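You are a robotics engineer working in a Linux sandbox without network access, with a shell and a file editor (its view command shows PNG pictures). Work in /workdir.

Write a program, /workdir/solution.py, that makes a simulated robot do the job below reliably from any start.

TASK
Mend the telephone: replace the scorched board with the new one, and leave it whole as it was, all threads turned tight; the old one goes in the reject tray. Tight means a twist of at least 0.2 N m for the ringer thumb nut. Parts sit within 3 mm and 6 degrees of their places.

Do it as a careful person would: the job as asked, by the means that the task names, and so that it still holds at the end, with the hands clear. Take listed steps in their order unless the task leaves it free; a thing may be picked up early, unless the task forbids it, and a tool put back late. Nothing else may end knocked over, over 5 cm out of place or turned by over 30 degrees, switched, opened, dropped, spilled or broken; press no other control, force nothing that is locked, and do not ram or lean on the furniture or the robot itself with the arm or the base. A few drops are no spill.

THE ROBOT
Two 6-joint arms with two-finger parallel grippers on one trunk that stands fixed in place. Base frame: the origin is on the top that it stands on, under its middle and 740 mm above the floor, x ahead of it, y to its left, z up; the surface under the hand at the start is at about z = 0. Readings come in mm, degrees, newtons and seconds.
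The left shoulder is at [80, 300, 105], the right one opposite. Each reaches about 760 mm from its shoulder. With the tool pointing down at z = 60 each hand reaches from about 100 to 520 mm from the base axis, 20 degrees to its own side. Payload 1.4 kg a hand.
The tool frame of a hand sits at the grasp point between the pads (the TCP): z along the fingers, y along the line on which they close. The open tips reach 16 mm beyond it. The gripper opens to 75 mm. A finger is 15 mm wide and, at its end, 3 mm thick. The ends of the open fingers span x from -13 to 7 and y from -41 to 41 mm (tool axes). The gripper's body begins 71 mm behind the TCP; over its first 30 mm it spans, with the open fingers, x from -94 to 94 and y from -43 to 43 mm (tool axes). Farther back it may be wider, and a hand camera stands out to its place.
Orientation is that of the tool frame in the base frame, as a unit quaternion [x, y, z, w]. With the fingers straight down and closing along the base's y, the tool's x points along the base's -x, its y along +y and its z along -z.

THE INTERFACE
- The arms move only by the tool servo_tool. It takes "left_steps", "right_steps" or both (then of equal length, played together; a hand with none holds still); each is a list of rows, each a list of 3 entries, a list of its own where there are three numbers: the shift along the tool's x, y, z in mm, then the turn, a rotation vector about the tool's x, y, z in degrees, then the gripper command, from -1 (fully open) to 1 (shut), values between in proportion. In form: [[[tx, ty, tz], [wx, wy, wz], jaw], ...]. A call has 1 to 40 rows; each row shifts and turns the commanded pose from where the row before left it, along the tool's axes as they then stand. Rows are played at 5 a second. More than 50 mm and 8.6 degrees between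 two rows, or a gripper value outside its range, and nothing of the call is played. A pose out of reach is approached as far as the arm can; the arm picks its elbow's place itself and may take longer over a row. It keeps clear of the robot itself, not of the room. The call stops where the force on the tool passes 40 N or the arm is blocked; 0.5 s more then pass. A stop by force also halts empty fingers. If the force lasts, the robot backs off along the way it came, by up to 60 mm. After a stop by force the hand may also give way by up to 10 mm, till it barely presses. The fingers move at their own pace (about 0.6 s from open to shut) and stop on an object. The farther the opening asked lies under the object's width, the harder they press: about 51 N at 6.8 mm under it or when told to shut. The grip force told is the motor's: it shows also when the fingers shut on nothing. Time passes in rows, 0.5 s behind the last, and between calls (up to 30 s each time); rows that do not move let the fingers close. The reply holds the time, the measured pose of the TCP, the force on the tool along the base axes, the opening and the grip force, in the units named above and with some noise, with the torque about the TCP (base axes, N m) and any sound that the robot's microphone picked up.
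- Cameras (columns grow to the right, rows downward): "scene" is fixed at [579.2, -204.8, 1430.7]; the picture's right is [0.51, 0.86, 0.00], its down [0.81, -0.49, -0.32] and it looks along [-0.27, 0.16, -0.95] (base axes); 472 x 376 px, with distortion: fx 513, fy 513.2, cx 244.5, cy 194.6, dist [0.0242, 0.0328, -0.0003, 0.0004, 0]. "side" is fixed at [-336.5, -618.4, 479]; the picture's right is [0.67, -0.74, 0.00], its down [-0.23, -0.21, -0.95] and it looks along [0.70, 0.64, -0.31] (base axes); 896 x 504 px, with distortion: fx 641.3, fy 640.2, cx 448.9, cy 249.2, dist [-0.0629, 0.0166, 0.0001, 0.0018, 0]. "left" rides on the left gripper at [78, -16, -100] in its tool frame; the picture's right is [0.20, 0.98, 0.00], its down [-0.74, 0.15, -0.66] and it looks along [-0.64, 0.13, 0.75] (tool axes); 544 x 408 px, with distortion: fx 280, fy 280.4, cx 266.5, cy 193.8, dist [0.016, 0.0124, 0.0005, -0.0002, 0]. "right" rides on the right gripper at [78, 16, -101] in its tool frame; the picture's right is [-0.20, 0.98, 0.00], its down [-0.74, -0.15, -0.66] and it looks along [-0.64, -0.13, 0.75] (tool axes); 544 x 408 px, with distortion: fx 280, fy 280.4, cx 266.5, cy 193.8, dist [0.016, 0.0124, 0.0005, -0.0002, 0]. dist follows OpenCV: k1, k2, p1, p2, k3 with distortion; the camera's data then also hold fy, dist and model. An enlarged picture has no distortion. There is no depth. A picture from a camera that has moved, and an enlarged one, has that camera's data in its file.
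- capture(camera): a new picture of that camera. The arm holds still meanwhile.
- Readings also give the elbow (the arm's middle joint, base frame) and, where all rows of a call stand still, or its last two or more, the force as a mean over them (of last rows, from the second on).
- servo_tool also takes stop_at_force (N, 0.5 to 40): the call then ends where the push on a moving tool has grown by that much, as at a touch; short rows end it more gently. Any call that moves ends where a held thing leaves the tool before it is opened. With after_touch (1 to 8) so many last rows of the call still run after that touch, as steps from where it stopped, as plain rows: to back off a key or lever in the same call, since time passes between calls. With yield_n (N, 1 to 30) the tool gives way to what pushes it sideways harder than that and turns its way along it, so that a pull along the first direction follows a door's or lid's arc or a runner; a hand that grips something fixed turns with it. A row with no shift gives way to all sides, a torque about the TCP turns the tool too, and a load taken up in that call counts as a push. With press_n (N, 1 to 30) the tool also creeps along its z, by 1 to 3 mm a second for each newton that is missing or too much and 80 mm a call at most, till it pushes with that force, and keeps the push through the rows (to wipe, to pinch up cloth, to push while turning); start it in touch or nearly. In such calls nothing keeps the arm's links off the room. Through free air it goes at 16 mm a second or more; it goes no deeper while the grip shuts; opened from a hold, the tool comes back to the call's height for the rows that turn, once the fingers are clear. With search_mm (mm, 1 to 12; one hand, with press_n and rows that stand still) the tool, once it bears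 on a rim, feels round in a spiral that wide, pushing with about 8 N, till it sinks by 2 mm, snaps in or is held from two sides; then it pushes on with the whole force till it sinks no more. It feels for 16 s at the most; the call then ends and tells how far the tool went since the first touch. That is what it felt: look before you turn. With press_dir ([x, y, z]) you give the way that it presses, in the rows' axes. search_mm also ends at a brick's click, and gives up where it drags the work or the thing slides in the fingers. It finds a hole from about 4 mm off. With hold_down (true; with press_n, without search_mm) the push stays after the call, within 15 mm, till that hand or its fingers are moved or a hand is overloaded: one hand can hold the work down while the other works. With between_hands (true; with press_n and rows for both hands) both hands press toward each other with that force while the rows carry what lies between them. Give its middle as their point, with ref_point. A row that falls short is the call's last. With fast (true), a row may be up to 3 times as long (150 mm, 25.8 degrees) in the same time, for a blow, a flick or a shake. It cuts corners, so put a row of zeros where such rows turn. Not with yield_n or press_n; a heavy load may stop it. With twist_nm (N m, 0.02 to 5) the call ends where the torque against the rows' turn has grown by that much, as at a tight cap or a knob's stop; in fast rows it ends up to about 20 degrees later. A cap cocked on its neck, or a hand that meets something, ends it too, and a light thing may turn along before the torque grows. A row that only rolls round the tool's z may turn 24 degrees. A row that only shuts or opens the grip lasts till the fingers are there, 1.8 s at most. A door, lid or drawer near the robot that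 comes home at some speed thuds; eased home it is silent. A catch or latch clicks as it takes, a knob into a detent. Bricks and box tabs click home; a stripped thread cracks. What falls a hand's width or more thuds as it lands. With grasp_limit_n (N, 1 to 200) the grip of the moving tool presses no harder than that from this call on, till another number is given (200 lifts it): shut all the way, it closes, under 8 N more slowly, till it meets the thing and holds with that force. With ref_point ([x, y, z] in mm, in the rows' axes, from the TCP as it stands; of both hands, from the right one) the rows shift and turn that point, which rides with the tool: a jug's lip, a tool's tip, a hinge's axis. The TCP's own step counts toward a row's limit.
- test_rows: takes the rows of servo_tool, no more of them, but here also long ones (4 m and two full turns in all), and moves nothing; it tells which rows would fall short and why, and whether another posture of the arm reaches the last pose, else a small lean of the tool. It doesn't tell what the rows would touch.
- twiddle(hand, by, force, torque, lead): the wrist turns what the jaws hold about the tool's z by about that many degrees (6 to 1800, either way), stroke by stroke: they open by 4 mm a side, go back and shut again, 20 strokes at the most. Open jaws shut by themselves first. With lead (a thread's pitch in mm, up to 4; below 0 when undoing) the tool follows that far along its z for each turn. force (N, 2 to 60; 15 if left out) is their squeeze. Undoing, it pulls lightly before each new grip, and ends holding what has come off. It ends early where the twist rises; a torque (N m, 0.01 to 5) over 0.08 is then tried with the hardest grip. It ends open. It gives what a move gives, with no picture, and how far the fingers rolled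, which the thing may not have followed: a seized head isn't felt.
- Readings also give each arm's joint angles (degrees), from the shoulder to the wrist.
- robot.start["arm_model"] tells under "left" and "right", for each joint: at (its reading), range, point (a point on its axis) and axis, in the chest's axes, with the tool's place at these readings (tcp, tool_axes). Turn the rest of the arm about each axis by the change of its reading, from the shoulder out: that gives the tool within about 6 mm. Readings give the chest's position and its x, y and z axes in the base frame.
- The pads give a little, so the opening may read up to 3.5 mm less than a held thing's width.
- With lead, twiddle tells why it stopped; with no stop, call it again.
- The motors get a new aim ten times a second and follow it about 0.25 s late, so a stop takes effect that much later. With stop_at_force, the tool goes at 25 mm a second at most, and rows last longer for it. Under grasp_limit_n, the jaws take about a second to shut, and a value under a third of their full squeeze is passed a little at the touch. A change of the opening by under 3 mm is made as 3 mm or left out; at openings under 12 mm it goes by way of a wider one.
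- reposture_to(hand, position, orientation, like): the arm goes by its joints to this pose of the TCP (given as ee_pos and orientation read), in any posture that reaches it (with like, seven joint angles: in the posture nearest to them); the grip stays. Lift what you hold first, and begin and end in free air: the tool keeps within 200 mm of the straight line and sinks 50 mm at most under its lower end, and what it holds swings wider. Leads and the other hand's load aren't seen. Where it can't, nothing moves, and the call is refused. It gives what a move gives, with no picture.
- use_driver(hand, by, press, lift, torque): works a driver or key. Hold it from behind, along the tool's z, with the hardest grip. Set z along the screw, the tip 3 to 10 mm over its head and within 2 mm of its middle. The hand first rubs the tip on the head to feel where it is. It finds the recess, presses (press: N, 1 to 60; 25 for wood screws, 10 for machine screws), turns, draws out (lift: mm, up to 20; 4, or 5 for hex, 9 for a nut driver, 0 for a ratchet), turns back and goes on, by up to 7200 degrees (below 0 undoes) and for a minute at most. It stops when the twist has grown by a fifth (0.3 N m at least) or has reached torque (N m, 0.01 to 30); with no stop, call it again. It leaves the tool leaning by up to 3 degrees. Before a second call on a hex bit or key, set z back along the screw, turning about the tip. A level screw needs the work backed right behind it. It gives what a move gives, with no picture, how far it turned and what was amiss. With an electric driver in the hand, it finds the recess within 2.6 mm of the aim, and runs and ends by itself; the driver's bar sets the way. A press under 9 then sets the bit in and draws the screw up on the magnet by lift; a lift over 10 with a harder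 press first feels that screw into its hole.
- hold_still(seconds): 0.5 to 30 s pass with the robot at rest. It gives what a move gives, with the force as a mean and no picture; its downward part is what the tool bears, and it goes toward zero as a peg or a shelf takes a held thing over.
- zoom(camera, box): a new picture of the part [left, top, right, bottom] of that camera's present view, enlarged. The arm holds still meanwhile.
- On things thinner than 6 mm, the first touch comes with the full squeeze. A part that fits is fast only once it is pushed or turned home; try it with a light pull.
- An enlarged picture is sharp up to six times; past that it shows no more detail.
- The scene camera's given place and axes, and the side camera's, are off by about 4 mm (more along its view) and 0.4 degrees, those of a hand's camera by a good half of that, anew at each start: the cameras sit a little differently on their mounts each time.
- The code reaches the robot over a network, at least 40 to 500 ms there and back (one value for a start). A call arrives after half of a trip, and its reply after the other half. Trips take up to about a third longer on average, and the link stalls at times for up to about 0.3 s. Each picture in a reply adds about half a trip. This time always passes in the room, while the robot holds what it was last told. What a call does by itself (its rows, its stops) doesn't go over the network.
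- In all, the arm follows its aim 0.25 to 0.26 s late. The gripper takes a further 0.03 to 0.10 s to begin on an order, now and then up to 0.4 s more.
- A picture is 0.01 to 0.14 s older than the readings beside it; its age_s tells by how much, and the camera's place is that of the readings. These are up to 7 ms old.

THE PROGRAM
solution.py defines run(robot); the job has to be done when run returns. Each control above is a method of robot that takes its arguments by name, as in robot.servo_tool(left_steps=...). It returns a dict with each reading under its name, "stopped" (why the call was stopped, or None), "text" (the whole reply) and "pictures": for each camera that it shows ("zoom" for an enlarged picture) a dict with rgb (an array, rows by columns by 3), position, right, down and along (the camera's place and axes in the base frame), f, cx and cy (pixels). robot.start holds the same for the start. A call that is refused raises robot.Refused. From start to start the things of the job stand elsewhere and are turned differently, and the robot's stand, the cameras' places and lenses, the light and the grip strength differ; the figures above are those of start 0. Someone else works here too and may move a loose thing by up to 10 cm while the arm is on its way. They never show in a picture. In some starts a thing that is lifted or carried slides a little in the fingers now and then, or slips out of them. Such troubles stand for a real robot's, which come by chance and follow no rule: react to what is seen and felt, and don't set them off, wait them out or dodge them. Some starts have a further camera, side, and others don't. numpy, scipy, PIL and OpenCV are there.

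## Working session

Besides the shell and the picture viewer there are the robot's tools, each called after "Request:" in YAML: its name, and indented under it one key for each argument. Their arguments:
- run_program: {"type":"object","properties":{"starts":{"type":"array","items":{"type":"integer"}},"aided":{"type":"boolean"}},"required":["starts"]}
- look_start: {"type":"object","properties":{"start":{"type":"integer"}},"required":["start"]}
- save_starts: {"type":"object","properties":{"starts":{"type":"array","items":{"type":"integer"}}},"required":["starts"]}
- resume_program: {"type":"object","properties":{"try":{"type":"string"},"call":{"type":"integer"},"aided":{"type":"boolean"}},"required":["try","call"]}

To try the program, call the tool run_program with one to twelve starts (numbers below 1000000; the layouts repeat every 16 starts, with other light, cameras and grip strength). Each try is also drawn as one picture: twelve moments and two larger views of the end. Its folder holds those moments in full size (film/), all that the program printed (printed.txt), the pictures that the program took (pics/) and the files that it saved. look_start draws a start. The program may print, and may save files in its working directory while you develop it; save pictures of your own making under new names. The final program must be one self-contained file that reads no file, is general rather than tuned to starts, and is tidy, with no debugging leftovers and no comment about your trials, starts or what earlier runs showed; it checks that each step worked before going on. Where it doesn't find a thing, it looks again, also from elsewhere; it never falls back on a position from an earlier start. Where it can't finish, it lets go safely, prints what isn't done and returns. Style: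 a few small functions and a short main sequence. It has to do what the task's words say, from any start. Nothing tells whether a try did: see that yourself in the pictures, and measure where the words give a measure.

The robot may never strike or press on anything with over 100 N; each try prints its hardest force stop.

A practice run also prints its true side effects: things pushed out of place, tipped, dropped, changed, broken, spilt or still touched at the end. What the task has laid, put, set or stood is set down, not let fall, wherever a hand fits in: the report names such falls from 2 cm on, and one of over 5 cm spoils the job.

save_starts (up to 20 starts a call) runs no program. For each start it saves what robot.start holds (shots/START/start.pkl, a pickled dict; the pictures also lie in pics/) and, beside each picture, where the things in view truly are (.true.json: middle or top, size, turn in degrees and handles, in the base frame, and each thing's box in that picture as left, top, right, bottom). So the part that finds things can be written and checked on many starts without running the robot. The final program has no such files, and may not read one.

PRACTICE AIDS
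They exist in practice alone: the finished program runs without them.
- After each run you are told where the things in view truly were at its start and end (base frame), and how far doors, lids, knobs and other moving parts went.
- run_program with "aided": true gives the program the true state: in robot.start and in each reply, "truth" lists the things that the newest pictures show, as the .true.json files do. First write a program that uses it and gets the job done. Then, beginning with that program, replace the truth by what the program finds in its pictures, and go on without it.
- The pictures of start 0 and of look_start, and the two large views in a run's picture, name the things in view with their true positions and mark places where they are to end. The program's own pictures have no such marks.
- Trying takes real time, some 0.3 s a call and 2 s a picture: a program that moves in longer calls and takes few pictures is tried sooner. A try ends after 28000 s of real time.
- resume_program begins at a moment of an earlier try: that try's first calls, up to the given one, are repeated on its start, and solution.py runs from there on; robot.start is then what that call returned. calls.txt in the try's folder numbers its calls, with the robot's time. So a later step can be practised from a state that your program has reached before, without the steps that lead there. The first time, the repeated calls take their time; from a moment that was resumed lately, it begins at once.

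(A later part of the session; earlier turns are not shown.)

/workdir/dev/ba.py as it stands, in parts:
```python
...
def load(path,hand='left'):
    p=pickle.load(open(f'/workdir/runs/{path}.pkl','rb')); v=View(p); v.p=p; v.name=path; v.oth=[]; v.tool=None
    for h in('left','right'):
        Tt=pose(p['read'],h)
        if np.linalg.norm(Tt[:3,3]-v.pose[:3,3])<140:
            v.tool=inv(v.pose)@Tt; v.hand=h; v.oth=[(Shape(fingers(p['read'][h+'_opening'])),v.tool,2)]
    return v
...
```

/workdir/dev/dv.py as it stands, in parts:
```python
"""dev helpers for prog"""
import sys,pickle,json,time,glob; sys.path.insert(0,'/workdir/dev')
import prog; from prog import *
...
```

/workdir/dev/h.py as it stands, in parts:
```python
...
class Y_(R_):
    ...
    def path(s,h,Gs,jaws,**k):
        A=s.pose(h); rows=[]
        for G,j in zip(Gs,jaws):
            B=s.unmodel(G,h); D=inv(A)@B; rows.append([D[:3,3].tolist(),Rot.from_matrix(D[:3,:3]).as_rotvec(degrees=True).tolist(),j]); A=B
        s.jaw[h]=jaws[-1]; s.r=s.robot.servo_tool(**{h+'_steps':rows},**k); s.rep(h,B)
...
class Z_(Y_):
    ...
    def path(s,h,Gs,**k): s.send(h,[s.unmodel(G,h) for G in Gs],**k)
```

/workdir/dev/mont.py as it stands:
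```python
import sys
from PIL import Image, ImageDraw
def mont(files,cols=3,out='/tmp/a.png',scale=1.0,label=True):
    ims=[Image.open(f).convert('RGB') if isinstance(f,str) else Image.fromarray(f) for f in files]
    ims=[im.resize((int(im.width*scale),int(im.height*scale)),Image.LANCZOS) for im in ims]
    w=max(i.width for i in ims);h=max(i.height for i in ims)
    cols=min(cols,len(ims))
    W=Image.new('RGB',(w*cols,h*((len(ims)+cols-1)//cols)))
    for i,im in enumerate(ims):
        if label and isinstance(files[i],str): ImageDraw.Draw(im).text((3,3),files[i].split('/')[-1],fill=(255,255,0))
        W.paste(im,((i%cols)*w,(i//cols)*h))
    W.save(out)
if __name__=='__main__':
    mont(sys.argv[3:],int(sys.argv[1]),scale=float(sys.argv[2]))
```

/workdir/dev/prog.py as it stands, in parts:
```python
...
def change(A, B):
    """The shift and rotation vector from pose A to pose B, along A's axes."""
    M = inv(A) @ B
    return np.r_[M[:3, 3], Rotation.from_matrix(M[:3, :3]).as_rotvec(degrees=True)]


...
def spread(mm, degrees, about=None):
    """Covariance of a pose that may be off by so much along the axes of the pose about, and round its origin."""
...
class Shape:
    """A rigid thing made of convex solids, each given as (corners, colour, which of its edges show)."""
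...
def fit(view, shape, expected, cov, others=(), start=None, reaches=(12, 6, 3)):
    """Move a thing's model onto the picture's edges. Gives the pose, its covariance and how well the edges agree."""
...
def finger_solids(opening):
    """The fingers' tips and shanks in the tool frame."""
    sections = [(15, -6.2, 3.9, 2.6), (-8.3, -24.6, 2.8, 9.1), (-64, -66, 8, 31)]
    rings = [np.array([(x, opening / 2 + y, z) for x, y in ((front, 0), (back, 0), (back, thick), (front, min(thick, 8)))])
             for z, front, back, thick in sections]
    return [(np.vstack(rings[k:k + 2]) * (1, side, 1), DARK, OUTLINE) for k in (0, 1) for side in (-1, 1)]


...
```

Request:
run_program:
  starts: [0,1,2,3,4,5,6,7]
  aided: true

```text
start 0: the program ran to its end; ended at 19 s after 22 calls; force stops 0; side effects: none; picture: runs/017_start0/film.png
truly, at the start (base frame, mm): telephone base middle [270.0, 72.0, 16.0], turned -91.0 degrees; new board middle [262.0, 423.0, 20.0], turned -88.0 degrees; telephone keypad middle [220.0, 73.0, 41.0], turned -91.0 degrees; telephone handset middle [322.0, 71.0, 95.0], turned -91.0 degrees; telephone housing middle [270.0, 72.0, 62.0], turned -91.0 degrees; reject tray top [345.0, -250.0, 4.0], turned -90.0 degrees; reject tray middle [345.0, -250.0, 16.0], turned -90.0 degrees; leaflet middle [576.0, 180.0, 133.0], turned -87.0 degrees; antistatic pad middle [262.0, 422.0, 4.0], turned -91.0 degrees; closure cover middle [365.0, -505.0, 22.0], turned 0.0 degrees; cover thumb nut middle [359.0, -640.0, 8.0], turned 90.0 degrees; tray thumb nut middle [485.0, -640.0, 8.0], turned 90.0 degrees; cover thumb nut middle [297.0, -640.0, 8.0], turned 90.0 degrees; cover thumb nut middle [235.0, -640.0, 8.0], turned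 90.0 degrees
truly, at the end (base frame, mm): telephone base middle [270.0, 72.0, 16.0], turned -91.0 degrees; new board middle [262.0, 423.0, 20.0], turned -88.0 degrees; telephone keypad middle [220.0, 73.0, 41.0], turned -91.0 degrees; telephone handset middle [322.0, 71.0, 95.0], turned -91.0 degrees; telephone housing middle [270.0, 72.0, 62.0], turned -91.0 degrees; scorched board middle [275.0, 72.0, 30.0], turned -91.0 degrees; reject tray top [345.0, -250.0, 4.0], turned -90.0 degrees; reject tray middle [345.0, -250.0, 16.0], turned -90.0 degrees; antistatic pad middle [262.0, 422.0, 4.0], turned -91.0 degrees; leaflet middle [576.0, 180.0, 133.0], turned -87.0 degrees; closure cover middle [365.0, -505.0, 22.0], turned 0.0 degrees

start 1: the program ran to its end; ended at 25 s after 22 calls; force stops 0; side effects: none; picture: runs/017_start1/film.png
truly, at the start (base frame, mm): telephone base middle [264.0, -190.0, 16.0], turned -58.0 degrees; new board middle [330.0, 234.0, 20.0], turned -95.0 degrees; telephone keypad middle [221.0, -216.0, 41.0], turned -58.0 degrees; telephone handset middle [308.0, -163.0, 95.0], turned -58.0 degrees; telephone housing middle [264.0, -190.0, 62.0], turned -58.0 degrees; reject tray top [295.0, -450.0, 4.0], turned -90.0 degrees; antistatic pad middle [330.0, 234.0, 4.0], turned -98.0 degrees; leaflet middle [520.0, -111.0, 133.0], turned -87.0 degrees; reject tray middle [295.0, -450.0, 16.0], turned -90.0 degrees; closure cover middle [315.0, -705.0, 22.0], turned 0.0 degrees
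truly, at the end (base frame, mm): telephone base middle [264.0, -190.0, 16.0], turned -58.0 degrees; new board middle [330.0, 234.0, 20.0], turned -95.0 degrees; telephone keypad middle [221.0, -216.0, 41.0], turned -58.0 degrees; telephone handset middle [308.0, -163.0, 95.0], turned -58.0 degrees; telephone housing middle [264.0, -190.0, 62.0], turned -58.0 degrees; scorched board middle [268.0, -187.0, 30.0], turned -58.0 degrees; reject tray top [295.0, -450.0, 4.0], turned -90.0 degrees; antistatic pad middle [330.0, 234.0, 4.0], turned -98.0 degrees; leaflet middle [520.0, -111.0, 133.0], turned -87.0 degrees; reject tray middle [295.0, -450.0, 16.0], turned -90.0 degrees

start 2: the program ran to its end; ended at 22 s after 22 calls; force stops 0; side effects: none; picture: runs/017_start2/film.png
truly, at the start (base frame, mm): telephone base middle [266.0, 94.0, 16.0], turned -58.0 degrees; new board middle [282.0, 376.0, 20.0], turned -98.0 degrees; telephone keypad middle [223.0, 68.0, 41.0], turned -58.0 degrees; telephone handset middle [310.0, 121.0, 95.0], turned -58.0 degrees; telephone housing middle [266.0, 94.0, 62.0], turned -58.0 degrees; reject tray top [345.0, -250.0, 4.0], turned -90.0 degrees; reject tray middle [345.0, -250.0, 16.0], turned -90.0 degrees; antistatic pad middle [282.0, 376.0, 4.0], turned -101.0 degrees; closure cover middle [365.0, -505.0, 22.0], turned 0.0 degrees; leaflet middle [614.0, 170.0, 133.0], turned -86.0 degrees; cover thumb nut middle [359.0, -640.0, 8.0], turned 90.0 degrees; tray thumb nut middle [485.0, -640.0, 8.0], turned 90.0 degrees; cover thumb nut middle [297.0, -640.0, 8.0], turned 90.0 degrees; cover thumb nut middle [235.0, -640.0, 8.0], turned 90.0 degrees
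truly, at the end (base frame, mm): telephone base middle [266.0, 94.0, 16.0], turned -58.0 degrees; new board middle [282.0, 376.0, 20.0], turned -98.0 degrees; telephone keypad middle [223.0, 68.0, 41.0], turned -58.0 degrees; telephone handset middle [310.0, 121.0, 95.0], turned -58.0 degrees; telephone housing middle [266.0, 94.0, 62.0], turned -58.0 degrees; scorched board middle [270.0, 97.0, 30.0], turned -58.0 degrees; reject tray top [345.0, -250.0, 4.0], turned -90.0 degrees; reject tray middle [345.0, -250.0, 16.0], turned -90.0 degrees; antistatic pad middle [282.0, 376.0, 4.0], turned -101.0 degrees; leaflet middle [614.0, 170.0, 133.0], turned -86.0 degrees; closure cover middle [365.0, -505.0, 22.0], turned 0.0 degrees

start 3: the program ran to its end; ended at 27 s after 22 calls; force stops 0; side effects: none; picture: runs/017_start3/film.png
truly, at the start (base frame, mm): telephone base middle [278.0, 29.0, 16.0], turned -73.0 degrees; new board middle [365.0, 269.0, 20.0], turned -95.0 degrees; telephone keypad middle [231.0, 15.0, 41.0], turned -73.0 degrees; telephone handset middle [328.0, 44.0, 95.0], turned -73.0 degrees; telephone housing middle [278.0, 29.0, 62.0], turned -73.0 degrees; reject tray top [345.0, -450.0, 4.0], turned -90.0 degrees; antistatic pad middle [365.0, 269.0, 4.0], turned -98.0 degrees; reject tray middle [345.0, -450.0, 16.0], turned -90.0 degrees; leaflet middle [556.0, -81.0, 133.0], turned -90.0 degrees; closure cover middle [365.0, -705.0, 22.0], turned 0.0 degrees
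truly, at the end (base frame, mm): telephone base middle [278.0, 29.0, 16.0], turned -73.0 degrees; new board middle [365.0, 269.0, 20.0], turned -95.0 degrees; telephone keypad middle [231.0, 15.0, 41.0], turned -73.0 degrees; telephone handset middle [328.0, 44.0, 95.0], turned -73.0 degrees; telephone housing middle [278.0, 29.0, 62.0], turned -73.0 degrees; scorched board middle [283.0, 30.0, 30.0], turned -73.0 degrees; reject tray top [345.0, -450.0, 4.0], turned -90.0 degrees; antistatic pad middle [365.0, 269.0, 4.0], turned -98.0 degrees; leaflet middle [556.0, -81.0, 133.0], turned -90.0 degrees; reject tray middle [345.0, -450.0, 16.0], turned -90.0 degrees

start 4: the program ran to its end; ended at 23 s after 22 calls; force stops 0; side effects: none; picture: runs/017_start4/film.png
truly, at the start (base frame, mm): telephone base middle [290.0, 490.0, 16.0], turned -34.0 degrees; new board middle [198.0, 726.0, 20.0], turned -74.0 degrees; telephone keypad middle [262.0, 449.0, 41.0], turned -34.0 degrees; telephone handset middle [320.0, 533.0, 95.0], turned -34.0 degrees; telephone housing middle [290.0, 490.0, 62.0], turned -34.0 degrees; reject tray top [345.0, 50.0, 4.0], turned -90.0 degrees; cover thumb nut middle [421.0, -340.0, 8.0], turned 90.0 degrees; cover thumb nut middle [359.0, -340.0, 8.0], turned 90.0 degrees; antistatic pad middle [198.0, 725.0, 4.0], turned -77.0 degrees; tray thumb nut middle [485.0, -340.0, 8.0], turned 90.0 degrees; closure cover middle [365.0, -205.0, 22.0], turned 0.0 degrees; cover thumb nut middle [297.0, -340.0, 8.0], turned 90.0 degrees; cover thumb nut middle [235.0, -340.0, 8.0], turned 90.0 degrees; leaflet middle [629.0, -540.0, 133.0], turned -90.0 degrees; reject tray middle [345.0, 50.0, 16.0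], turned -90.0 degrees
truly, at the end (base frame, mm): telephone base middle [290.0, 490.0, 16.0], turned -34.0 degrees; new board middle [198.0, 726.0, 20.0], turned -74.0 degrees; telephone keypad middle [262.0, 449.0, 41.0], turned -34.0 degrees; telephone handset middle [320.0, 533.0, 95.0], turned -34.0 degrees; telephone housing middle [290.0, 490.0, 62.0], turned -34.0 degrees; scorched board middle [293.0, 494.0, 30.0], turned -34.0 degrees; reject tray top [345.0, 50.0, 4.0], turned -90.0 degrees; closure cover middle [365.0, -205.0, 22.0], turned 0.0 degrees; cover thumb nut middle [235.0, -340.0, 8.0], turned 90.0 degrees; cover thumb nut middle [297.0, -340.0, 8.0], turned 90.0 degrees; cover thumb nut middle [359.0, -340.0, 8.0], turned 90.0 degrees; reject tray middle [345.0, 50.0, 16.0], turned -90.0 degrees; cover thumb nut middle [421.0, -340.0, 8.0], turned 90.0 degrees; tray thumb nut middle [485.0, -340.0, 8.0], turned 90.0 degrees; antistatic pad middle [198.0, 725.0, 4.0], turned -77.0 degrees; leaflet middle [622.0, 301.0, 133.0], turned -88.0 degrees

start 5: the program ran to its end; ended at 19 s after 22 calls; force stops 0; side effects: none; picture: runs/017_start5/film.png
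truly, at the start (base frame, mm): telephone base middle [225.0, 547.0, 16.0], turned -44.0 degrees; new board middle [181.0, 888.0, 20.0], turned -75.0 degrees; telephone keypad middle [190.0, 511.0, 41.0], turned -44.0 degrees; telephone handset middle [261.0, 585.0, 95.0], turned -44.0 degrees; telephone housing middle [225.0, 547.0, 62.0], turned -44.0 degrees; reject tray top [345.0, 250.0, 4.0], turned -90.0 degrees; reject tray middle [345.0, 250.0, 16.0], turned -90.0 degrees; cover thumb nut middle [421.0, -140.0, 8.0], turned 90.0 degrees; cover thumb nut middle [359.0, -140.0, 8.0], turned 90.0 degrees; tray thumb nut middle [485.0, -140.0, 8.0], turned 90.0 degrees; cover thumb nut middle [297.0, -140.0, 8.0], turned 90.0 degrees; leaflet middle [629.0, -340.0, 133.0], turned -90.0 degrees; cover thumb nut middle [235.0, -140.0, 8.0], turned 90.0 degrees; earth link middle [420.0, -555.0, 20.0], turned -90.0 degrees; desiccant cartridge middle [495.0, -555.0, 23.0], turned 90.0 degrees; splice tray middle [285.0, -555.0, 5.0], turned 1.0 degrees
truly, at the end (base frame, mm): telephone base middle [225.0, 547.0, 16.0], turned -44.0 degrees; new board middle [181.0, 888.0, 20.0], turned -75.0 degrees; telephone keypad middle [190.0, 511.0, 41.0], turned -44.0 degrees; telephone handset middle [261.0, 585.0, 95.0], turned -44.0 degrees; telephone housing middle [225.0, 547.0, 62.0], turned -44.0 degrees; reject tray top [345.0, 250.0, 4.0], turned -90.0 degrees; cover thumb nut middle [235.0, -140.0, 8.0], turned 90.0 degrees; cover thumb nut middle [297.0, -140.0, 8.0], turned 90.0 degrees; cover thumb nut middle [359.0, -140.0, 8.0], turned 90.0 degrees; reject tray middle [345.0, 250.0, 16.0], turned -90.0 degrees; cover thumb nut middle [421.0, -140.0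, 8.0], turned 90.0 degrees; closure cover middle [365.0, -5.0, 22.0], turned 0.0 degrees; tray thumb nut middle [485.0, -140.0, 8.0], turned 90.0 degrees; splice tray middle [285.0, -555.0, 5.0], turned 1.0 degrees; leaflet middle [629.0, -340.0, 133.0], turned -90.0 degrees

start 6: the program ran to its end; ended at 22 s after 22 calls; force stops 0; side effects: none; picture: runs/017_start6/film.png
truly, at the start (base frame, mm): telephone base middle [315.0, -154.0, 16.0], turned -40.0 degrees; new board middle [254.0, 299.0, 20.0], turned -87.0 degrees; telephone keypad middle [282.0, -192.0, 41.0], turned -40.0 degrees; telephone handset middle [348.0, -114.0, 95.0], turned -40.0 degrees; telephone housing middle [315.0, -154.0, 62.0], turned -40.0 degrees; reject tray top [345.0, -450.0, 4.0], turned -90.0 degrees; antistatic pad middle [254.0, 299.0, 4.0], turned -90.0 degrees; reject tray middle [345.0, -450.0, 16.0], turned -90.0 degrees; leaflet middle [618.0, -45.0, 133.0], turned -86.0 degrees; closure cover middle [365.0, -705.0, 22.0], turned 0.0 degrees
truly, at the end (base frame, mm): telephone base middle [315.0, -154.0, 16.0], turned -40.0 degrees; new board middle [254.0, 299.0, 20.0], turned -87.0 degrees; telephone keypad middle [282.0, -192.0, 41.0], turned -40.0 degrees; telephone handset middle [348.0, -114.0, 95.0], turned -40.0 degrees; telephone housing middle [315.0, -154.0, 62.0], turned -40.0 degrees; scorched board middle [318.0, -150.0, 30.0], turned -40.0 degrees; reject tray top [345.0, -450.0, 4.0], turned -90.0 degrees; antistatic pad middle [254.0, 299.0, 4.0], turned -90.0 degrees; reject tray middle [345.0, -450.0, 16.0], turned -90.0 degrees; leaflet middle [618.0, -45.0, 133.0], turned -86.0 degrees

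start 7: the program ran to its end; ended at 19 s after 22 calls; force stops 0; side effects: none; picture: runs/017_start7/film.png
truly, at the start (base frame, mm): telephone base middle [126.0, 576.0, 16.0], turned -33.0 degrees; new board middle [57.0, 805.0, 20.0], turned -73.0 degrees; telephone keypad middle [98.0, 534.0, 41.0], turned -33.0 degrees; telephone handset middle [155.0, 619.0, 95.0], turned -33.0 degrees; telephone housing middle [126.0, 576.0, 62.0], turned -33.0 degrees; reject tray top [245.0, 150.0, 4.0], turned -90.0 degrees; tray thumb nut middle [385.0, -240.0, 8.0], turned 90.0 degrees; cover thumb nut middle [321.0, -240.0, 8.0], turned 90.0 degrees; cover thumb nut middle [259.0, -240.0, 8.0], turned 90.0 degrees; leaflet middle [529.0, -440.0, 133.0], turned -90.0 degrees; reject tray middle [245.0, 150.0, 16.0], turned -90.0 degrees; cover thumb nut middle [197.0, -240.0, 8.0], turned 90.0 degrees; closure cover middle [265.0, -105.0, 22.0], turned 0.0 degrees; leaflet middle [414.0, 505.0, 133.0], turned -89.0 degrees; cover thumb nut middle [135.0, -240.0, 8.0], turned 90.0 degrees
truly, at the end (base frame, mm): telephone base middle [126.0, 576.0, 16.0], turned -33.0 degrees; new board middle [57.0, 805.0, 20.0], turned -73.0 degrees; telephone keypad middle [98.0, 534.0, 41.0], turned -33.0 degrees; telephone handset middle [155.0, 619.0, 95.0], turned -33.0 degrees; telephone housing middle [126.0, 576.0, 62.0], turned -33.0 degrees; reject tray top [245.0, 150.0, 4.0], turned -90.0 degrees; reject tray middle [245.0, 150.0, 16.0], turned -90.0 degrees; cover thumb nut middle [259.0, -240.0, 8.0], turned 90.0 degrees; cover thumb nut middle [197.0, -240.0, 8.0], turned 90.0 degrees; closure cover middle [265.0, -105.0, 22.0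], turned 0.0 degrees; cover thumb nut middle [321.0, -240.0, 8.0], turned 90.0 degrees; cover thumb nut middle [135.0, -240.0, 8.0], turned 90.0 degrees; tray thumb nut middle [385.0, -240.0, 8.0], turned 90.0 degrees; leaflet middle [529.0, -440.0, 133.0], turned -90.0 degrees; leaflet middle [414.0, 505.0, 133.0], turned -89.0 degrees
```

Request:
run_program:
  starts: [8,9,10,11,12,13,14,15]
  aided: true

```text
start 8: the program ran to its end; ended at 20 s after 22 calls; force stops 0; side effects: none; picture: runs/018_start8/film.png
truly, at the start (base frame, mm): telephone base middle [276.0, 91.0, 16.0], turned -60.0 degrees; new board middle [283.0, 481.0, 20.0], turned -82.0 degrees; telephone keypad middle [233.0, 66.0, 41.0], turned -60.0 degrees; telephone handset middle [321.0, 117.0, 95.0], turned -60.0 degrees; telephone housing middle [276.0, 91.0, 62.0], turned -60.0 degrees; scorched board middle [280.0, 94.0, 30.0], turned -60.0 degrees; reject tray top [295.0, -200.0, 4.0], turned -90.0 degrees; reject tray middle [295.0, -200.0, 16.0], turned -90.0 degrees; leaflet middle [571.0, 194.0, 133.0], turned -94.0 degrees; closure cover middle [315.0, -455.0, 22.0], turned 0.0 degrees; antistatic pad middle [283.0, 481.0, 4.0], turned -85.0 degrees; cover thumb nut middle [371.0, -590.0, 8.0], turned 90.0 degrees; tray thumb nut middle [435.0, -590.0, 8.0], turned 90.0 degrees; cover thumb nut middle [309.0, -590.0, 8.0], turned 90.0 degrees; cover thumb nut middle [247.0, -590.0, 8.0], turned 90.0 degrees; cover thumb nut middle [185.0, -590.0, 8.0], turned 90.0 degrees
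truly, at the end (base frame, mm): telephone base middle [276.0, 91.0, 16.0], turned -60.0 degrees; new board middle [283.0, 481.0, 20.0], turned -82.0 degrees; telephone keypad middle [233.0, 66.0, 41.0], turned -60.0 degrees; telephone handset middle [321.0, 117.0, 95.0], turned -60.0 degrees; telephone housing middle [276.0, 91.0, 62.0], turned -60.0 degrees; scorched board middle [280.0, 94.0, 30.0], turned -60.0 degrees; reject tray top [295.0, -200.0, 4.0], turned -90.0 degrees; reject tray middle [295.0, -200.0, 16.0], turned -90.0 degrees; closure cover middle [315.0, -455.0, 22.0], turned 0.0 degrees; leaflet middle [571.0, 194.0, 133.0], turned -94.0 degrees; antistatic pad middle [283.0, 481.0, 4.0], turned -85.0 degrees; cover thumb nut middle [247.0, -590.0, 8.0], turned 90.0 degrees; cover thumb nut middle [185.0, -590.0, 8.0], turned 90.0 degrees

start 9: the program ran to its end; ended at 19 s after 22 calls; force stops 0; side effects: none; picture: runs/018_start9/film.png
truly, at the start (base frame, mm): telephone base middle [320.0, 93.0, 16.0], turned -43.0 degrees; new board middle [283.0, 334.0, 20.0], turned -72.0 degrees; telephone keypad middle [286.0, 56.0, 41.0], turned -43.0 degrees; telephone handset middle [356.0, 131.0, 95.0], turned -43.0 degrees; telephone housing middle [320.0, 93.0, 62.0], turned -43.0 degrees; reject tray top [345.0, -350.0, 4.0], turned -90.0 degrees; reject tray middle [345.0, -350.0, 16.0], turned -90.0 degrees; antistatic pad middle [283.0, 334.0, 4.0], turned -75.0 degrees; closure cover middle [365.0, -605.0, 22.0], turned 0.0 degrees; leaflet middle [590.0, 4.0, 133.0], turned -92.0 degrees
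truly, at the end (base frame, mm): telephone base middle [320.0, 93.0, 16.0], turned -43.0 degrees; new board middle [283.0, 334.0, 20.0], turned -72.0 degrees; telephone keypad middle [286.0, 56.0, 41.0], turned -43.0 degrees; telephone handset middle [356.0, 131.0, 95.0], turned -43.0 degrees; telephone housing middle [320.0, 93.0, 62.0], turned -43.0 degrees; scorched board middle [324.0, 97.0, 30.0], turned -43.0 degrees; reject tray top [345.0, -350.0, 4.0], turned -90.0 degrees; antistatic pad middle [283.0, 334.0, 4.0], turned -75.0 degrees; reject tray middle [345.0, -350.0, 16.0], turned -90.0 degrees; leaflet middle [590.0, 4.0, 133.0], turned -92.0 degrees

start 10: the program ran to its end; ended at 19 s after 22 calls; force stops 0; side effects: none; picture: runs/018_start10/film.png
truly, at the start (base frame, mm): telephone base middle [327.0, -112.0, 16.0], turned -82.0 degrees; new board middle [264.0, 233.0, 20.0], turned -79.0 degrees; telephone keypad middle [278.0, -119.0, 41.0], turned -82.0 degrees; telephone handset middle [379.0, -105.0, 95.0], turned -82.0 degrees; telephone housing middle [327.0, -112.0, 62.0], turned -82.0 degrees; reject tray top [345.0, -450.0, 4.0], turned -90.0 degrees; antistatic pad middle [264.0, 233.0, 4.0], turned -82.0 degrees; reject tray middle [345.0, -450.0, 16.0], turned -90.0 degrees; leaflet middle [583.0, -16.0, 133.0], turned -88.0 degrees; closure cover middle [365.0, -705.0, 22.0], turned 0.0 degrees
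truly, at the end (base frame, mm): telephone base middle [327.0, -112.0, 16.0], turned -82.0 degrees; new board middle [264.0, 233.0, 20.0], turned -79.0 degrees; telephone keypad middle [278.0, -119.0, 41.0], turned -82.0 degrees; telephone handset middle [379.0, -105.0, 95.0], turned -82.0 degrees; telephone housing middle [327.0, -112.0, 62.0], turned -82.0 degrees; scorched board middle [332.0, -111.0, 30.0], turned -82.0 degrees; reject tray top [345.0, -450.0, 4.0], turned -90.0 degrees; antistatic pad middle [264.0, 233.0, 4.0], turned -82.0 degrees; reject tray middle [345.0, -450.0, 16.0], turned -90.0 degrees; leaflet middle [583.0, -16.0, 133.0], turned -88.0 degrees

start 11: the program ran to its end; ended at 20 s after 22 calls; force stops 0; side effects: none; picture: runs/018_start11/film.png
truly, at the start (base frame, mm): telephone base middle [312.0, 204.0, 16.0], turned -76.0 degrees; new board middle [422.0, 503.0, 20.0], turned -93.0 degrees; telephone keypad middle [264.0, 192.0, 41.0], turned -76.0 degrees; telephone handset middle [363.0, 217.0, 95.0], turned -76.0 degrees; telephone housing middle [312.0, 204.0, 62.0], turned -76.0 degrees; reject tray top [345.0, -250.0, 4.0], turned -90.0 degrees; reject tray middle [345.0, -250.0, 16.0], turned -90.0 degrees; leaflet middle [592.0, 164.0, 133.0], turned -85.0 degrees; antistatic pad middle [421.0, 503.0, 4.0], turned -96.0 degrees; closure cover middle [365.0, -505.0, 22.0], turned 0.0 degrees; cover thumb nut middle [359.0, -640.0, 8.0], turned 90.0 degrees; tray thumb nut middle [485.0, -640.0, 8.0], turned 90.0 degrees; cover thumb nut middle [297.0, -640.0, 8.0], turned 90.0 degrees; cover thumb nut middle [235.0, -640.0, 8.0], turned 90.0 degrees
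truly, at the end (base frame, mm): telephone base middle [312.0, 204.0, 16.0], turned -76.0 degrees; new board middle [422.0, 503.0, 20.0], turned -93.0 degrees; telephone keypad middle [264.0, 192.0, 41.0], turned -76.0 degrees; telephone handset middle [363.0, 217.0, 95.0], turned -76.0 degrees; telephone housing middle [312.0, 204.0, 62.0], turned -76.0 degrees; scorched board middle [317.0, 205.0, 30.0], turned -76.0 degrees; reject tray top [345.0, -250.0, 4.0], turned -90.0 degrees; reject tray middle [345.0, -250.0, 16.0], turned -90.0 degrees; leaflet middle [592.0, 164.0, 133.0], turned -85.0 degrees; closure cover middle [365.0, -505.0, 22.0], turned 0.0 degrees; antistatic pad middle [421.0, 503.0, 4.0], turned -96.0 degrees

start 12: the program ran to its end; ended at 21 s after 22 calls; force stops 0; side effects: none; picture: runs/018_start12/film.png
truly, at the start (base frame, mm): telephone base middle [289.0, -208.0, 16.0], turned -74.0 degrees; new board middle [181.0, 125.0, 20.0], turned -71.0 degrees; telephone keypad middle [241.0, -222.0, 41.0], turned -74.0 degrees; telephone handset middle [339.0, -194.0, 95.0], turned -74.0 degrees; telephone housing middle [289.0, -208.0, 62.0], turned -74.0 degrees; reject tray top [345.0, -450.0, 4.0], turned -90.0 degrees; reject tray middle [345.0, -450.0, 16.0], turned -90.0 degrees; antistatic pad middle [181.0, 125.0, 4.0], turned -74.0 degrees; leaflet middle [582.0, 33.0, 133.0], turned -102.0 degrees; closure cover middle [365.0, -705.0, 22.0], turned 0.0 degrees
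truly, at the end (base frame, mm): telephone base middle [289.0, -208.0, 16.0], turned -74.0 degrees; new board middle [181.0, 125.0, 20.0], turned -71.0 degrees; telephone keypad middle [241.0, -222.0, 41.0], turned -74.0 degrees; telephone handset middle [339.0, -194.0, 95.0], turned -74.0 degrees; telephone housing middle [289.0, -208.0, 62.0], turned -74.0 degrees; scorched board middle [294.0, -207.0, 30.0], turned -74.0 degrees; reject tray top [345.0, -450.0, 4.0], turned -90.0 degrees; antistatic pad middle [181.0, 125.0, 4.0], turned -74.0 degrees; reject tray middle [345.0, -450.0, 16.0], turned -90.0 degrees; leaflet middle [582.0, 33.0, 133.0], turned -102.0 degrees

start 13: the program ran to its end; ended at 20 s after 22 calls; force stops 0; side effects: none; picture: runs/018_start13/film.png
truly, at the start (base frame, mm): telephone base middle [350.0, 4.0, 16.0], turned -141.0 degrees; new board middle [378.0, 294.0, 20.0], turned -97.0 degrees; telephone keypad middle [318.0, 43.0, 41.0], turned -141.0 degrees; telephone handset middle [383.0, -36.0, 95.0], turned -141.0 degrees; telephone housing middle [350.0, 4.0, 62.0], turned -141.0 degrees; reject tray top [345.0, -450.0, 4.0], turned -90.0 degrees; antistatic pad middle [378.0, 294.0, 4.0], turned -100.0 degrees; reject tray middle [345.0, -450.0, 16.0], turned -90.0 degrees; leaflet middle [623.0, -125.0, 133.0], turned -94.0 degrees; closure cover middle [365.0, -705.0, 22.0], turned 0.0 degrees
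truly, at the end (base frame, mm): telephone base middle [350.0, 4.0, 16.0], turned -141.0 degrees; new board middle [378.0, 294.0, 20.0], turned -97.0 degrees; telephone keypad middle [318.0, 43.0, 41.0], turned -141.0 degrees; telephone handset middle [383.0, -36.0, 95.0], turned -141.0 degrees; telephone housing middle [350.0, 4.0, 62.0], turned -141.0 degrees; scorched board middle [353.0, 0.0, 30.0], turned -141.0 degrees; reject tray top [345.0, -450.0, 4.0], turned -90.0 degrees; antistatic pad middle [378.0, 294.0, 4.0], turned -100.0 degrees; reject tray middle [345.0, -450.0, 16.0], turned -90.0 degrees; leaflet middle [623.0, -125.0, 133.0], turned -94.0 degrees

start 14: the program ran to its end; ended at 24 s after 22 calls; force stops 0; side effects: none; picture: runs/018_start14/film.png
truly, at the start (base frame, mm): telephone base middle [326.0, -52.0, 16.0], turned -115.0 degrees; new board middle [248.0, 221.0, 20.0], turned -85.0 degrees; telephone keypad middle [281.0, -31.0, 41.0], turned -115.0 degrees; telephone handset middle [374.0, -73.0, 95.0], turned -115.0 degrees; telephone housing middle [326.0, -52.0, 62.0], turned -115.0 degrees; scorched board middle [331.0, -54.0, 30.0], turned -115.0 degrees; reject tray top [295.0, -400.0, 4.0], turned -90.0 degrees; reject tray middle [295.0, -400.0, 16.0], turned -90.0 degrees; antistatic pad middle [248.0, 221.0, 4.0], turned -88.0 degrees; leaflet middle [576.0, -8.0, 133.0], turned -90.0 degrees; closure cover middle [315.0, -655.0, 22.0], turned 0.0 degrees
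truly, at the end (base frame, mm): telephone base middle [326.0, -52.0, 16.0], turned -115.0 degrees; new board middle [248.0, 221.0, 20.0], turned -85.0 degrees; telephone keypad middle [281.0, -31.0, 41.0], turned -115.0 degrees; telephone handset middle [374.0, -73.0, 95.0], turned -115.0 degrees; telephone housing middle [326.0, -52.0, 62.0], turned -115.0 degrees; scorched board middle [331.0, -54.0, 30.0], turned -115.0 degrees; reject tray top [295.0, -400.0, 4.0], turned -90.0 degrees; antistatic pad middle [248.0, 221.0, 4.0], turned -88.0 degrees; reject tray middle [295.0, -400.0, 16.0], turned -90.0 degrees; leaflet middle [576.0, -8.0, 133.0], turned -90.0 degrees

start 15: the program ran to its end; ended at 21 s after 22 calls; force stops 0; side effects: none; picture: runs/018_start15/film.png
truly, at the start (base frame, mm): telephone base middle [187.0, 91.0, 16.0], turned -98.0 degrees; new board middle [219.0, 440.0, 20.0], turned -95.0 degrees; telephone keypad middle [137.0, 97.0, 41.0], turned -98.0 degrees; telephone handset middle [239.0, 84.0, 95.0], turned -98.0 degrees; telephone housing middle [187.0, 91.0, 62.0], turned -98.0 degrees; scorched board middle [192.0, 90.0, 30.0], turned -98.0 degrees; reject tray top [345.0, -150.0, 4.0], turned -90.0 degrees; leaflet middle [554.0, 292.0, 133.0], turned -104.0 degrees; closure cover middle [365.0, -405.0, 22.0], turned 0.0 degrees; reject tray middle [345.0, -150.0, 16.0], turned -90.0 degrees; antistatic pad middle [219.0, 439.0, 4.0], turned -98.0 degrees; cover thumb nut middle [421.0, -540.0, 8.0], turned 90.0 degrees; tray thumb nut middle [485.0, -540.0, 8.0], turned 90.0 degrees; cover thumb nut middle [235.0, -540.0, 8.0], turned 90.0 degrees
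truly, at the end (base frame, mm): telephone base middle [187.0, 91.0, 16.0], turned -98.0 degrees; new board middle [219.0, 440.0, 20.0], turned -95.0 degrees; telephone keypad middle [137.0, 97.0, 41.0], turned -98.0 degrees; telephone handset middle [239.0, 84.0, 95.0], turned -98.0 degrees; telephone housing middle [187.0, 91.0, 62.0], turned -98.0 degrees; scorched board middle [192.0, 90.0, 30.0], turned -98.0 degrees; reject tray top [345.0, -150.0, 4.0], turned -90.0 degrees; reject tray middle [345.0, -150.0, 16.0], turned -90.0 degrees; antistatic pad middle [219.0, 439.0, 4.0], turned -98.0 degrees; closure cover middle [365.0, -405.0, 22.0], turned 0.0 degrees; leaflet middle [554.0, 292.0, 133.0], turned -104.0 degrees; cover thumb nut middle [235.0, -540.0, 8.0], turned 90.0 degrees; cover thumb nut middle [297.0, -540.0, 8.0], turned 90.0 degrees; cover thumb nut middle [359.0, -540.0, 8.0], turned 90.0 degrees; cover thumb nut middle [421.0, -540.0, 8.0], turned 90.0 degrees
```

```bash
cd /workdir
cat runs/017_start[0-2]/log.txt; cat > /tmp/m.py <<'E'
import sys; sys.path.insert(0,'/workdir/dev')
from dv import *
for i in (0,1,2,3,11):
  d=pickle.load(open(glob.glob(f'/workdir/runs/01[78]_start{i}/survey.pkl')[0],'rb'))
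  for side,w,o,v,M,mount in d['fingers']:
    so=finger_solids(o)
    M2,C,q=fit(v,Shape(so[:2]),M,spread(2.5,0.25,mount),[(Shape(so[2:]),M)],reaches=(12,8,4,3)); print(i,side,w,o,change(M,M2)[:3],round(q,2),np.sqrt(np.diag(C))[:3])
E
python3 /tmp/m.py
```

```text
[-0.10707673 -0.37692613  0.10830074 -0.7525573   0.17136605 -0.11023455] [ 0.10707673  0.37692613 -0.10830074  0.7525573  -0.17136605  0.11023455]
[-0.11308195 -0.08425489 -0.15539787 -0.08692865 -0.01550894 -0.029936  ] [0.11308195 0.08425489 0.15539787 0.08692865 0.01550894 0.029936  ]
[-34.98470537   0.65413767  -0.06782261   1.0786192   -0.48169587
   0.10434694] [ 0.09178211 -0.27721154 -0.04047814 -0.3260619   0.31032982  0.00588761]
[35.349798   -0.26143872  0.25111284  0.43023427 -0.20024076  0.12327836] [-0.23671605  0.34569361 -0.09571498 -0.34330563  0.2157497  -0.09334236]
[ 0.13498478  0.05586309 -0.40957776 -0.08675749  0.13246018  0.08335555] [-0.13498478 -0.05586309  0.40957776  0.08675749 -0.13246018 -0.08335555]
[-0.08881815 -0.15217103 -0.12235685 -0.50834744 -0.0078623  -0.13129448] [0.08881815 0.15217103 0.12235685 0.50834744 0.0078623  0.13129448]
[-35.03688621  -0.40099244   0.50396052   0.24819059  -0.40572486
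  -0.06517072] [-0.09809857  0.34512934 -0.09438277 -0.1614331   0.27326467 -0.01818484]
[35.20715046  0.11994905  0.665211    0.6479155  -0.35044864  0.21394851] [-0.11833231  0.03222198 -0.54285414 -0.13956806  0.35831094 -0.08265403]
[-0.16828492  0.16185236 -0.44776522  0.30256029  0.16720025 -0.06111965] [ 0.16828492 -0.16185236  0.44776522 -0.30256029 -0.16720025  0.06111965]
[-0.12705642 -0.05485425 -0.20249254 -0.1830739  -0.13363681 -0.13449257] [0.12705642 0.05485425 0.20249254 0.1830739  0.13363681 0.13449257]
[-34.7356784   -0.24871867   0.0502423   -0.53769474  -0.46181519
   0.04883664] [-0.09603669  0.08686631  0.39752292  0.23513445  0.29461494  0.01228301]
[34.87364558 -0.42617845  0.54815041  0.19409897  0.50189284  0.3300023 ] [ 0.25341084  0.4810327  -0.34565786 -0.01102507 -0.36825603 -0.19550973]
0 left 75 75.0 [-0.02  1.24 -0.93] 0.6 [0.39 0.21 0.76]
0 left 60 60.0 [-0.07  1.21 -0.94] 0.62 [0.45 0.21 0.88]
0 left 40 40.0 [ 0.03  1.14 -1.1 ] 0.57 [0.61 0.24 1.1 ]
0 left 20 20.0 [-0.27  1.25 -0.79] 0.57 [0.99 0.32 1.72]
0 right 75 75.0 [-1.15 -1.03  2.05] 0.6 [0.42 0.21 0.78]
0 right 60 60.0 [-1.11 -1.02  1.75] 0.64 [0.49 0.2  0.91]
0 right 40 40.0 [-0.81 -0.9   1.06] 0.66 [0.61 0.22 1.13]
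0 right 20 20.0 [-0.59 -0.76 -0.19] 0.6 [1.   0.31 1.74]
1 left 75 75.0 [ 6.02  3.42 -1.7 ] 0.59 [0.35 0.19 0.76]
1 left 60 59.9 [ 6.    3.41 -1.78] 0.57 [0.42 0.2  0.92]
1 left 40 40.0 [ 5.54  3.46 -1.42] 0.54 [0.58 0.22 1.2 ]
1 left 20 19.9 [4.49 3.9  0.31] 0.5 [0.92 0.3  1.74]
1 right 75 75.0 [0.63 1.31 1.32] 0.66 [0.37 0.21 0.75]
1 right 60 59.9 [0.74 1.38 1.13] 0.62 [0.45 0.22 0.88]
1 right 40 40.0 [0.76 1.49 0.87] 0.58 [0.66 0.27 1.27]
1 right 20 19.9 [0.73 1.49 0.35] 0.59 [0.97 0.3  1.76]
2 left 75 75.0 [ 4.47  1.77 -2.51] 0.58 [0.36 0.2  0.74]
2 left 60 59.9 [ 4.36  1.8  -2.44] 0.52 [0.43 0.23 0.9 ]
2 left 40 40.0 [ 4.14  1.77 -2.07] 0.57 [0.57 0.22 1.16]
2 left 20 19.9 [ 3.06  2.   -0.49] 0.44 [0.96 0.3  1.85]
2 right 75 75.0 [ 1.56 -0.48  2.54] 0.61 [0.39 0.2  0.77]
2 right 60 59.9 [ 1.61 -0.43  2.08] 0.62 [0.45 0.2  0.9 ]
2 right 40 40.0 [ 1.55 -0.34  1.57] 0.63 [0.59 0.21 1.18]
2 right 20 19.9 [ 1.49 -0.33  0.55] 0.56 [0.98 0.31 1.78]
3 left 75 75.0 [ 0.66 -0.88 -0.44] 0.59 [0.38 0.21 0.79]
3 left 60 60.0 [ 0.44 -0.76 -0.25] 0.52 [0.48 0.26 1.01]
3 left 40 40.0 [ 0.67 -0.93 -0.83] 0.58 [0.69 0.29 1.3 ]
3 left 20 19.9 [ 0.27 -0.81 -0.54] 0.54 [1.01 0.32 1.83]
3 right 75 75.0 [ 5.41 -0.08  0.09] 0.62 [0.35 0.2  0.71]
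3 right 60 60.0 [ 5.3  -0.05 -0.07] 0.58 [0.42 0.21 0.84]
3 right 40 40.0 [ 5.18 -0.04 -0.02] 0.64 [0.53 0.21 1.08]
3 right 20 19.9 [ 4.45 -0.25  0.75] 0.56 [0.91 0.31 1.71]
11 left 75 74.9 [ 4.85 -0.9  -3.99] 0.5 [0.37 0.21 0.87]
11 left 60 60.0 [ 4.62 -0.81 -3.83] 0.51 [0.44 0.21 0.98]
11 left 40 40.1 [ 3.47 -0.36 -2.07] 0.41 [0.67 0.31 1.4 ]
11 left 20 19.9 [ 2.18  0.18 -0.05] 0.51 [0.99 0.36 1.77]
11 right 75 74.9 [ 4.92 -1.56 -3.84] 0.55 [0.38 0.2  0.75]
11 right 60 60.0 [ 4.85 -1.6  -3.48] 0.55 [0.43 0.2  0.86]
11 right 40 40.1 [ 4.29 -1.62 -2.86] 0.54 [0.58 0.22 1.17]
11 right 20 19.9 [ 3.25 -1.86 -1.17] 0.4 [0.98 0.32 1.81]
```

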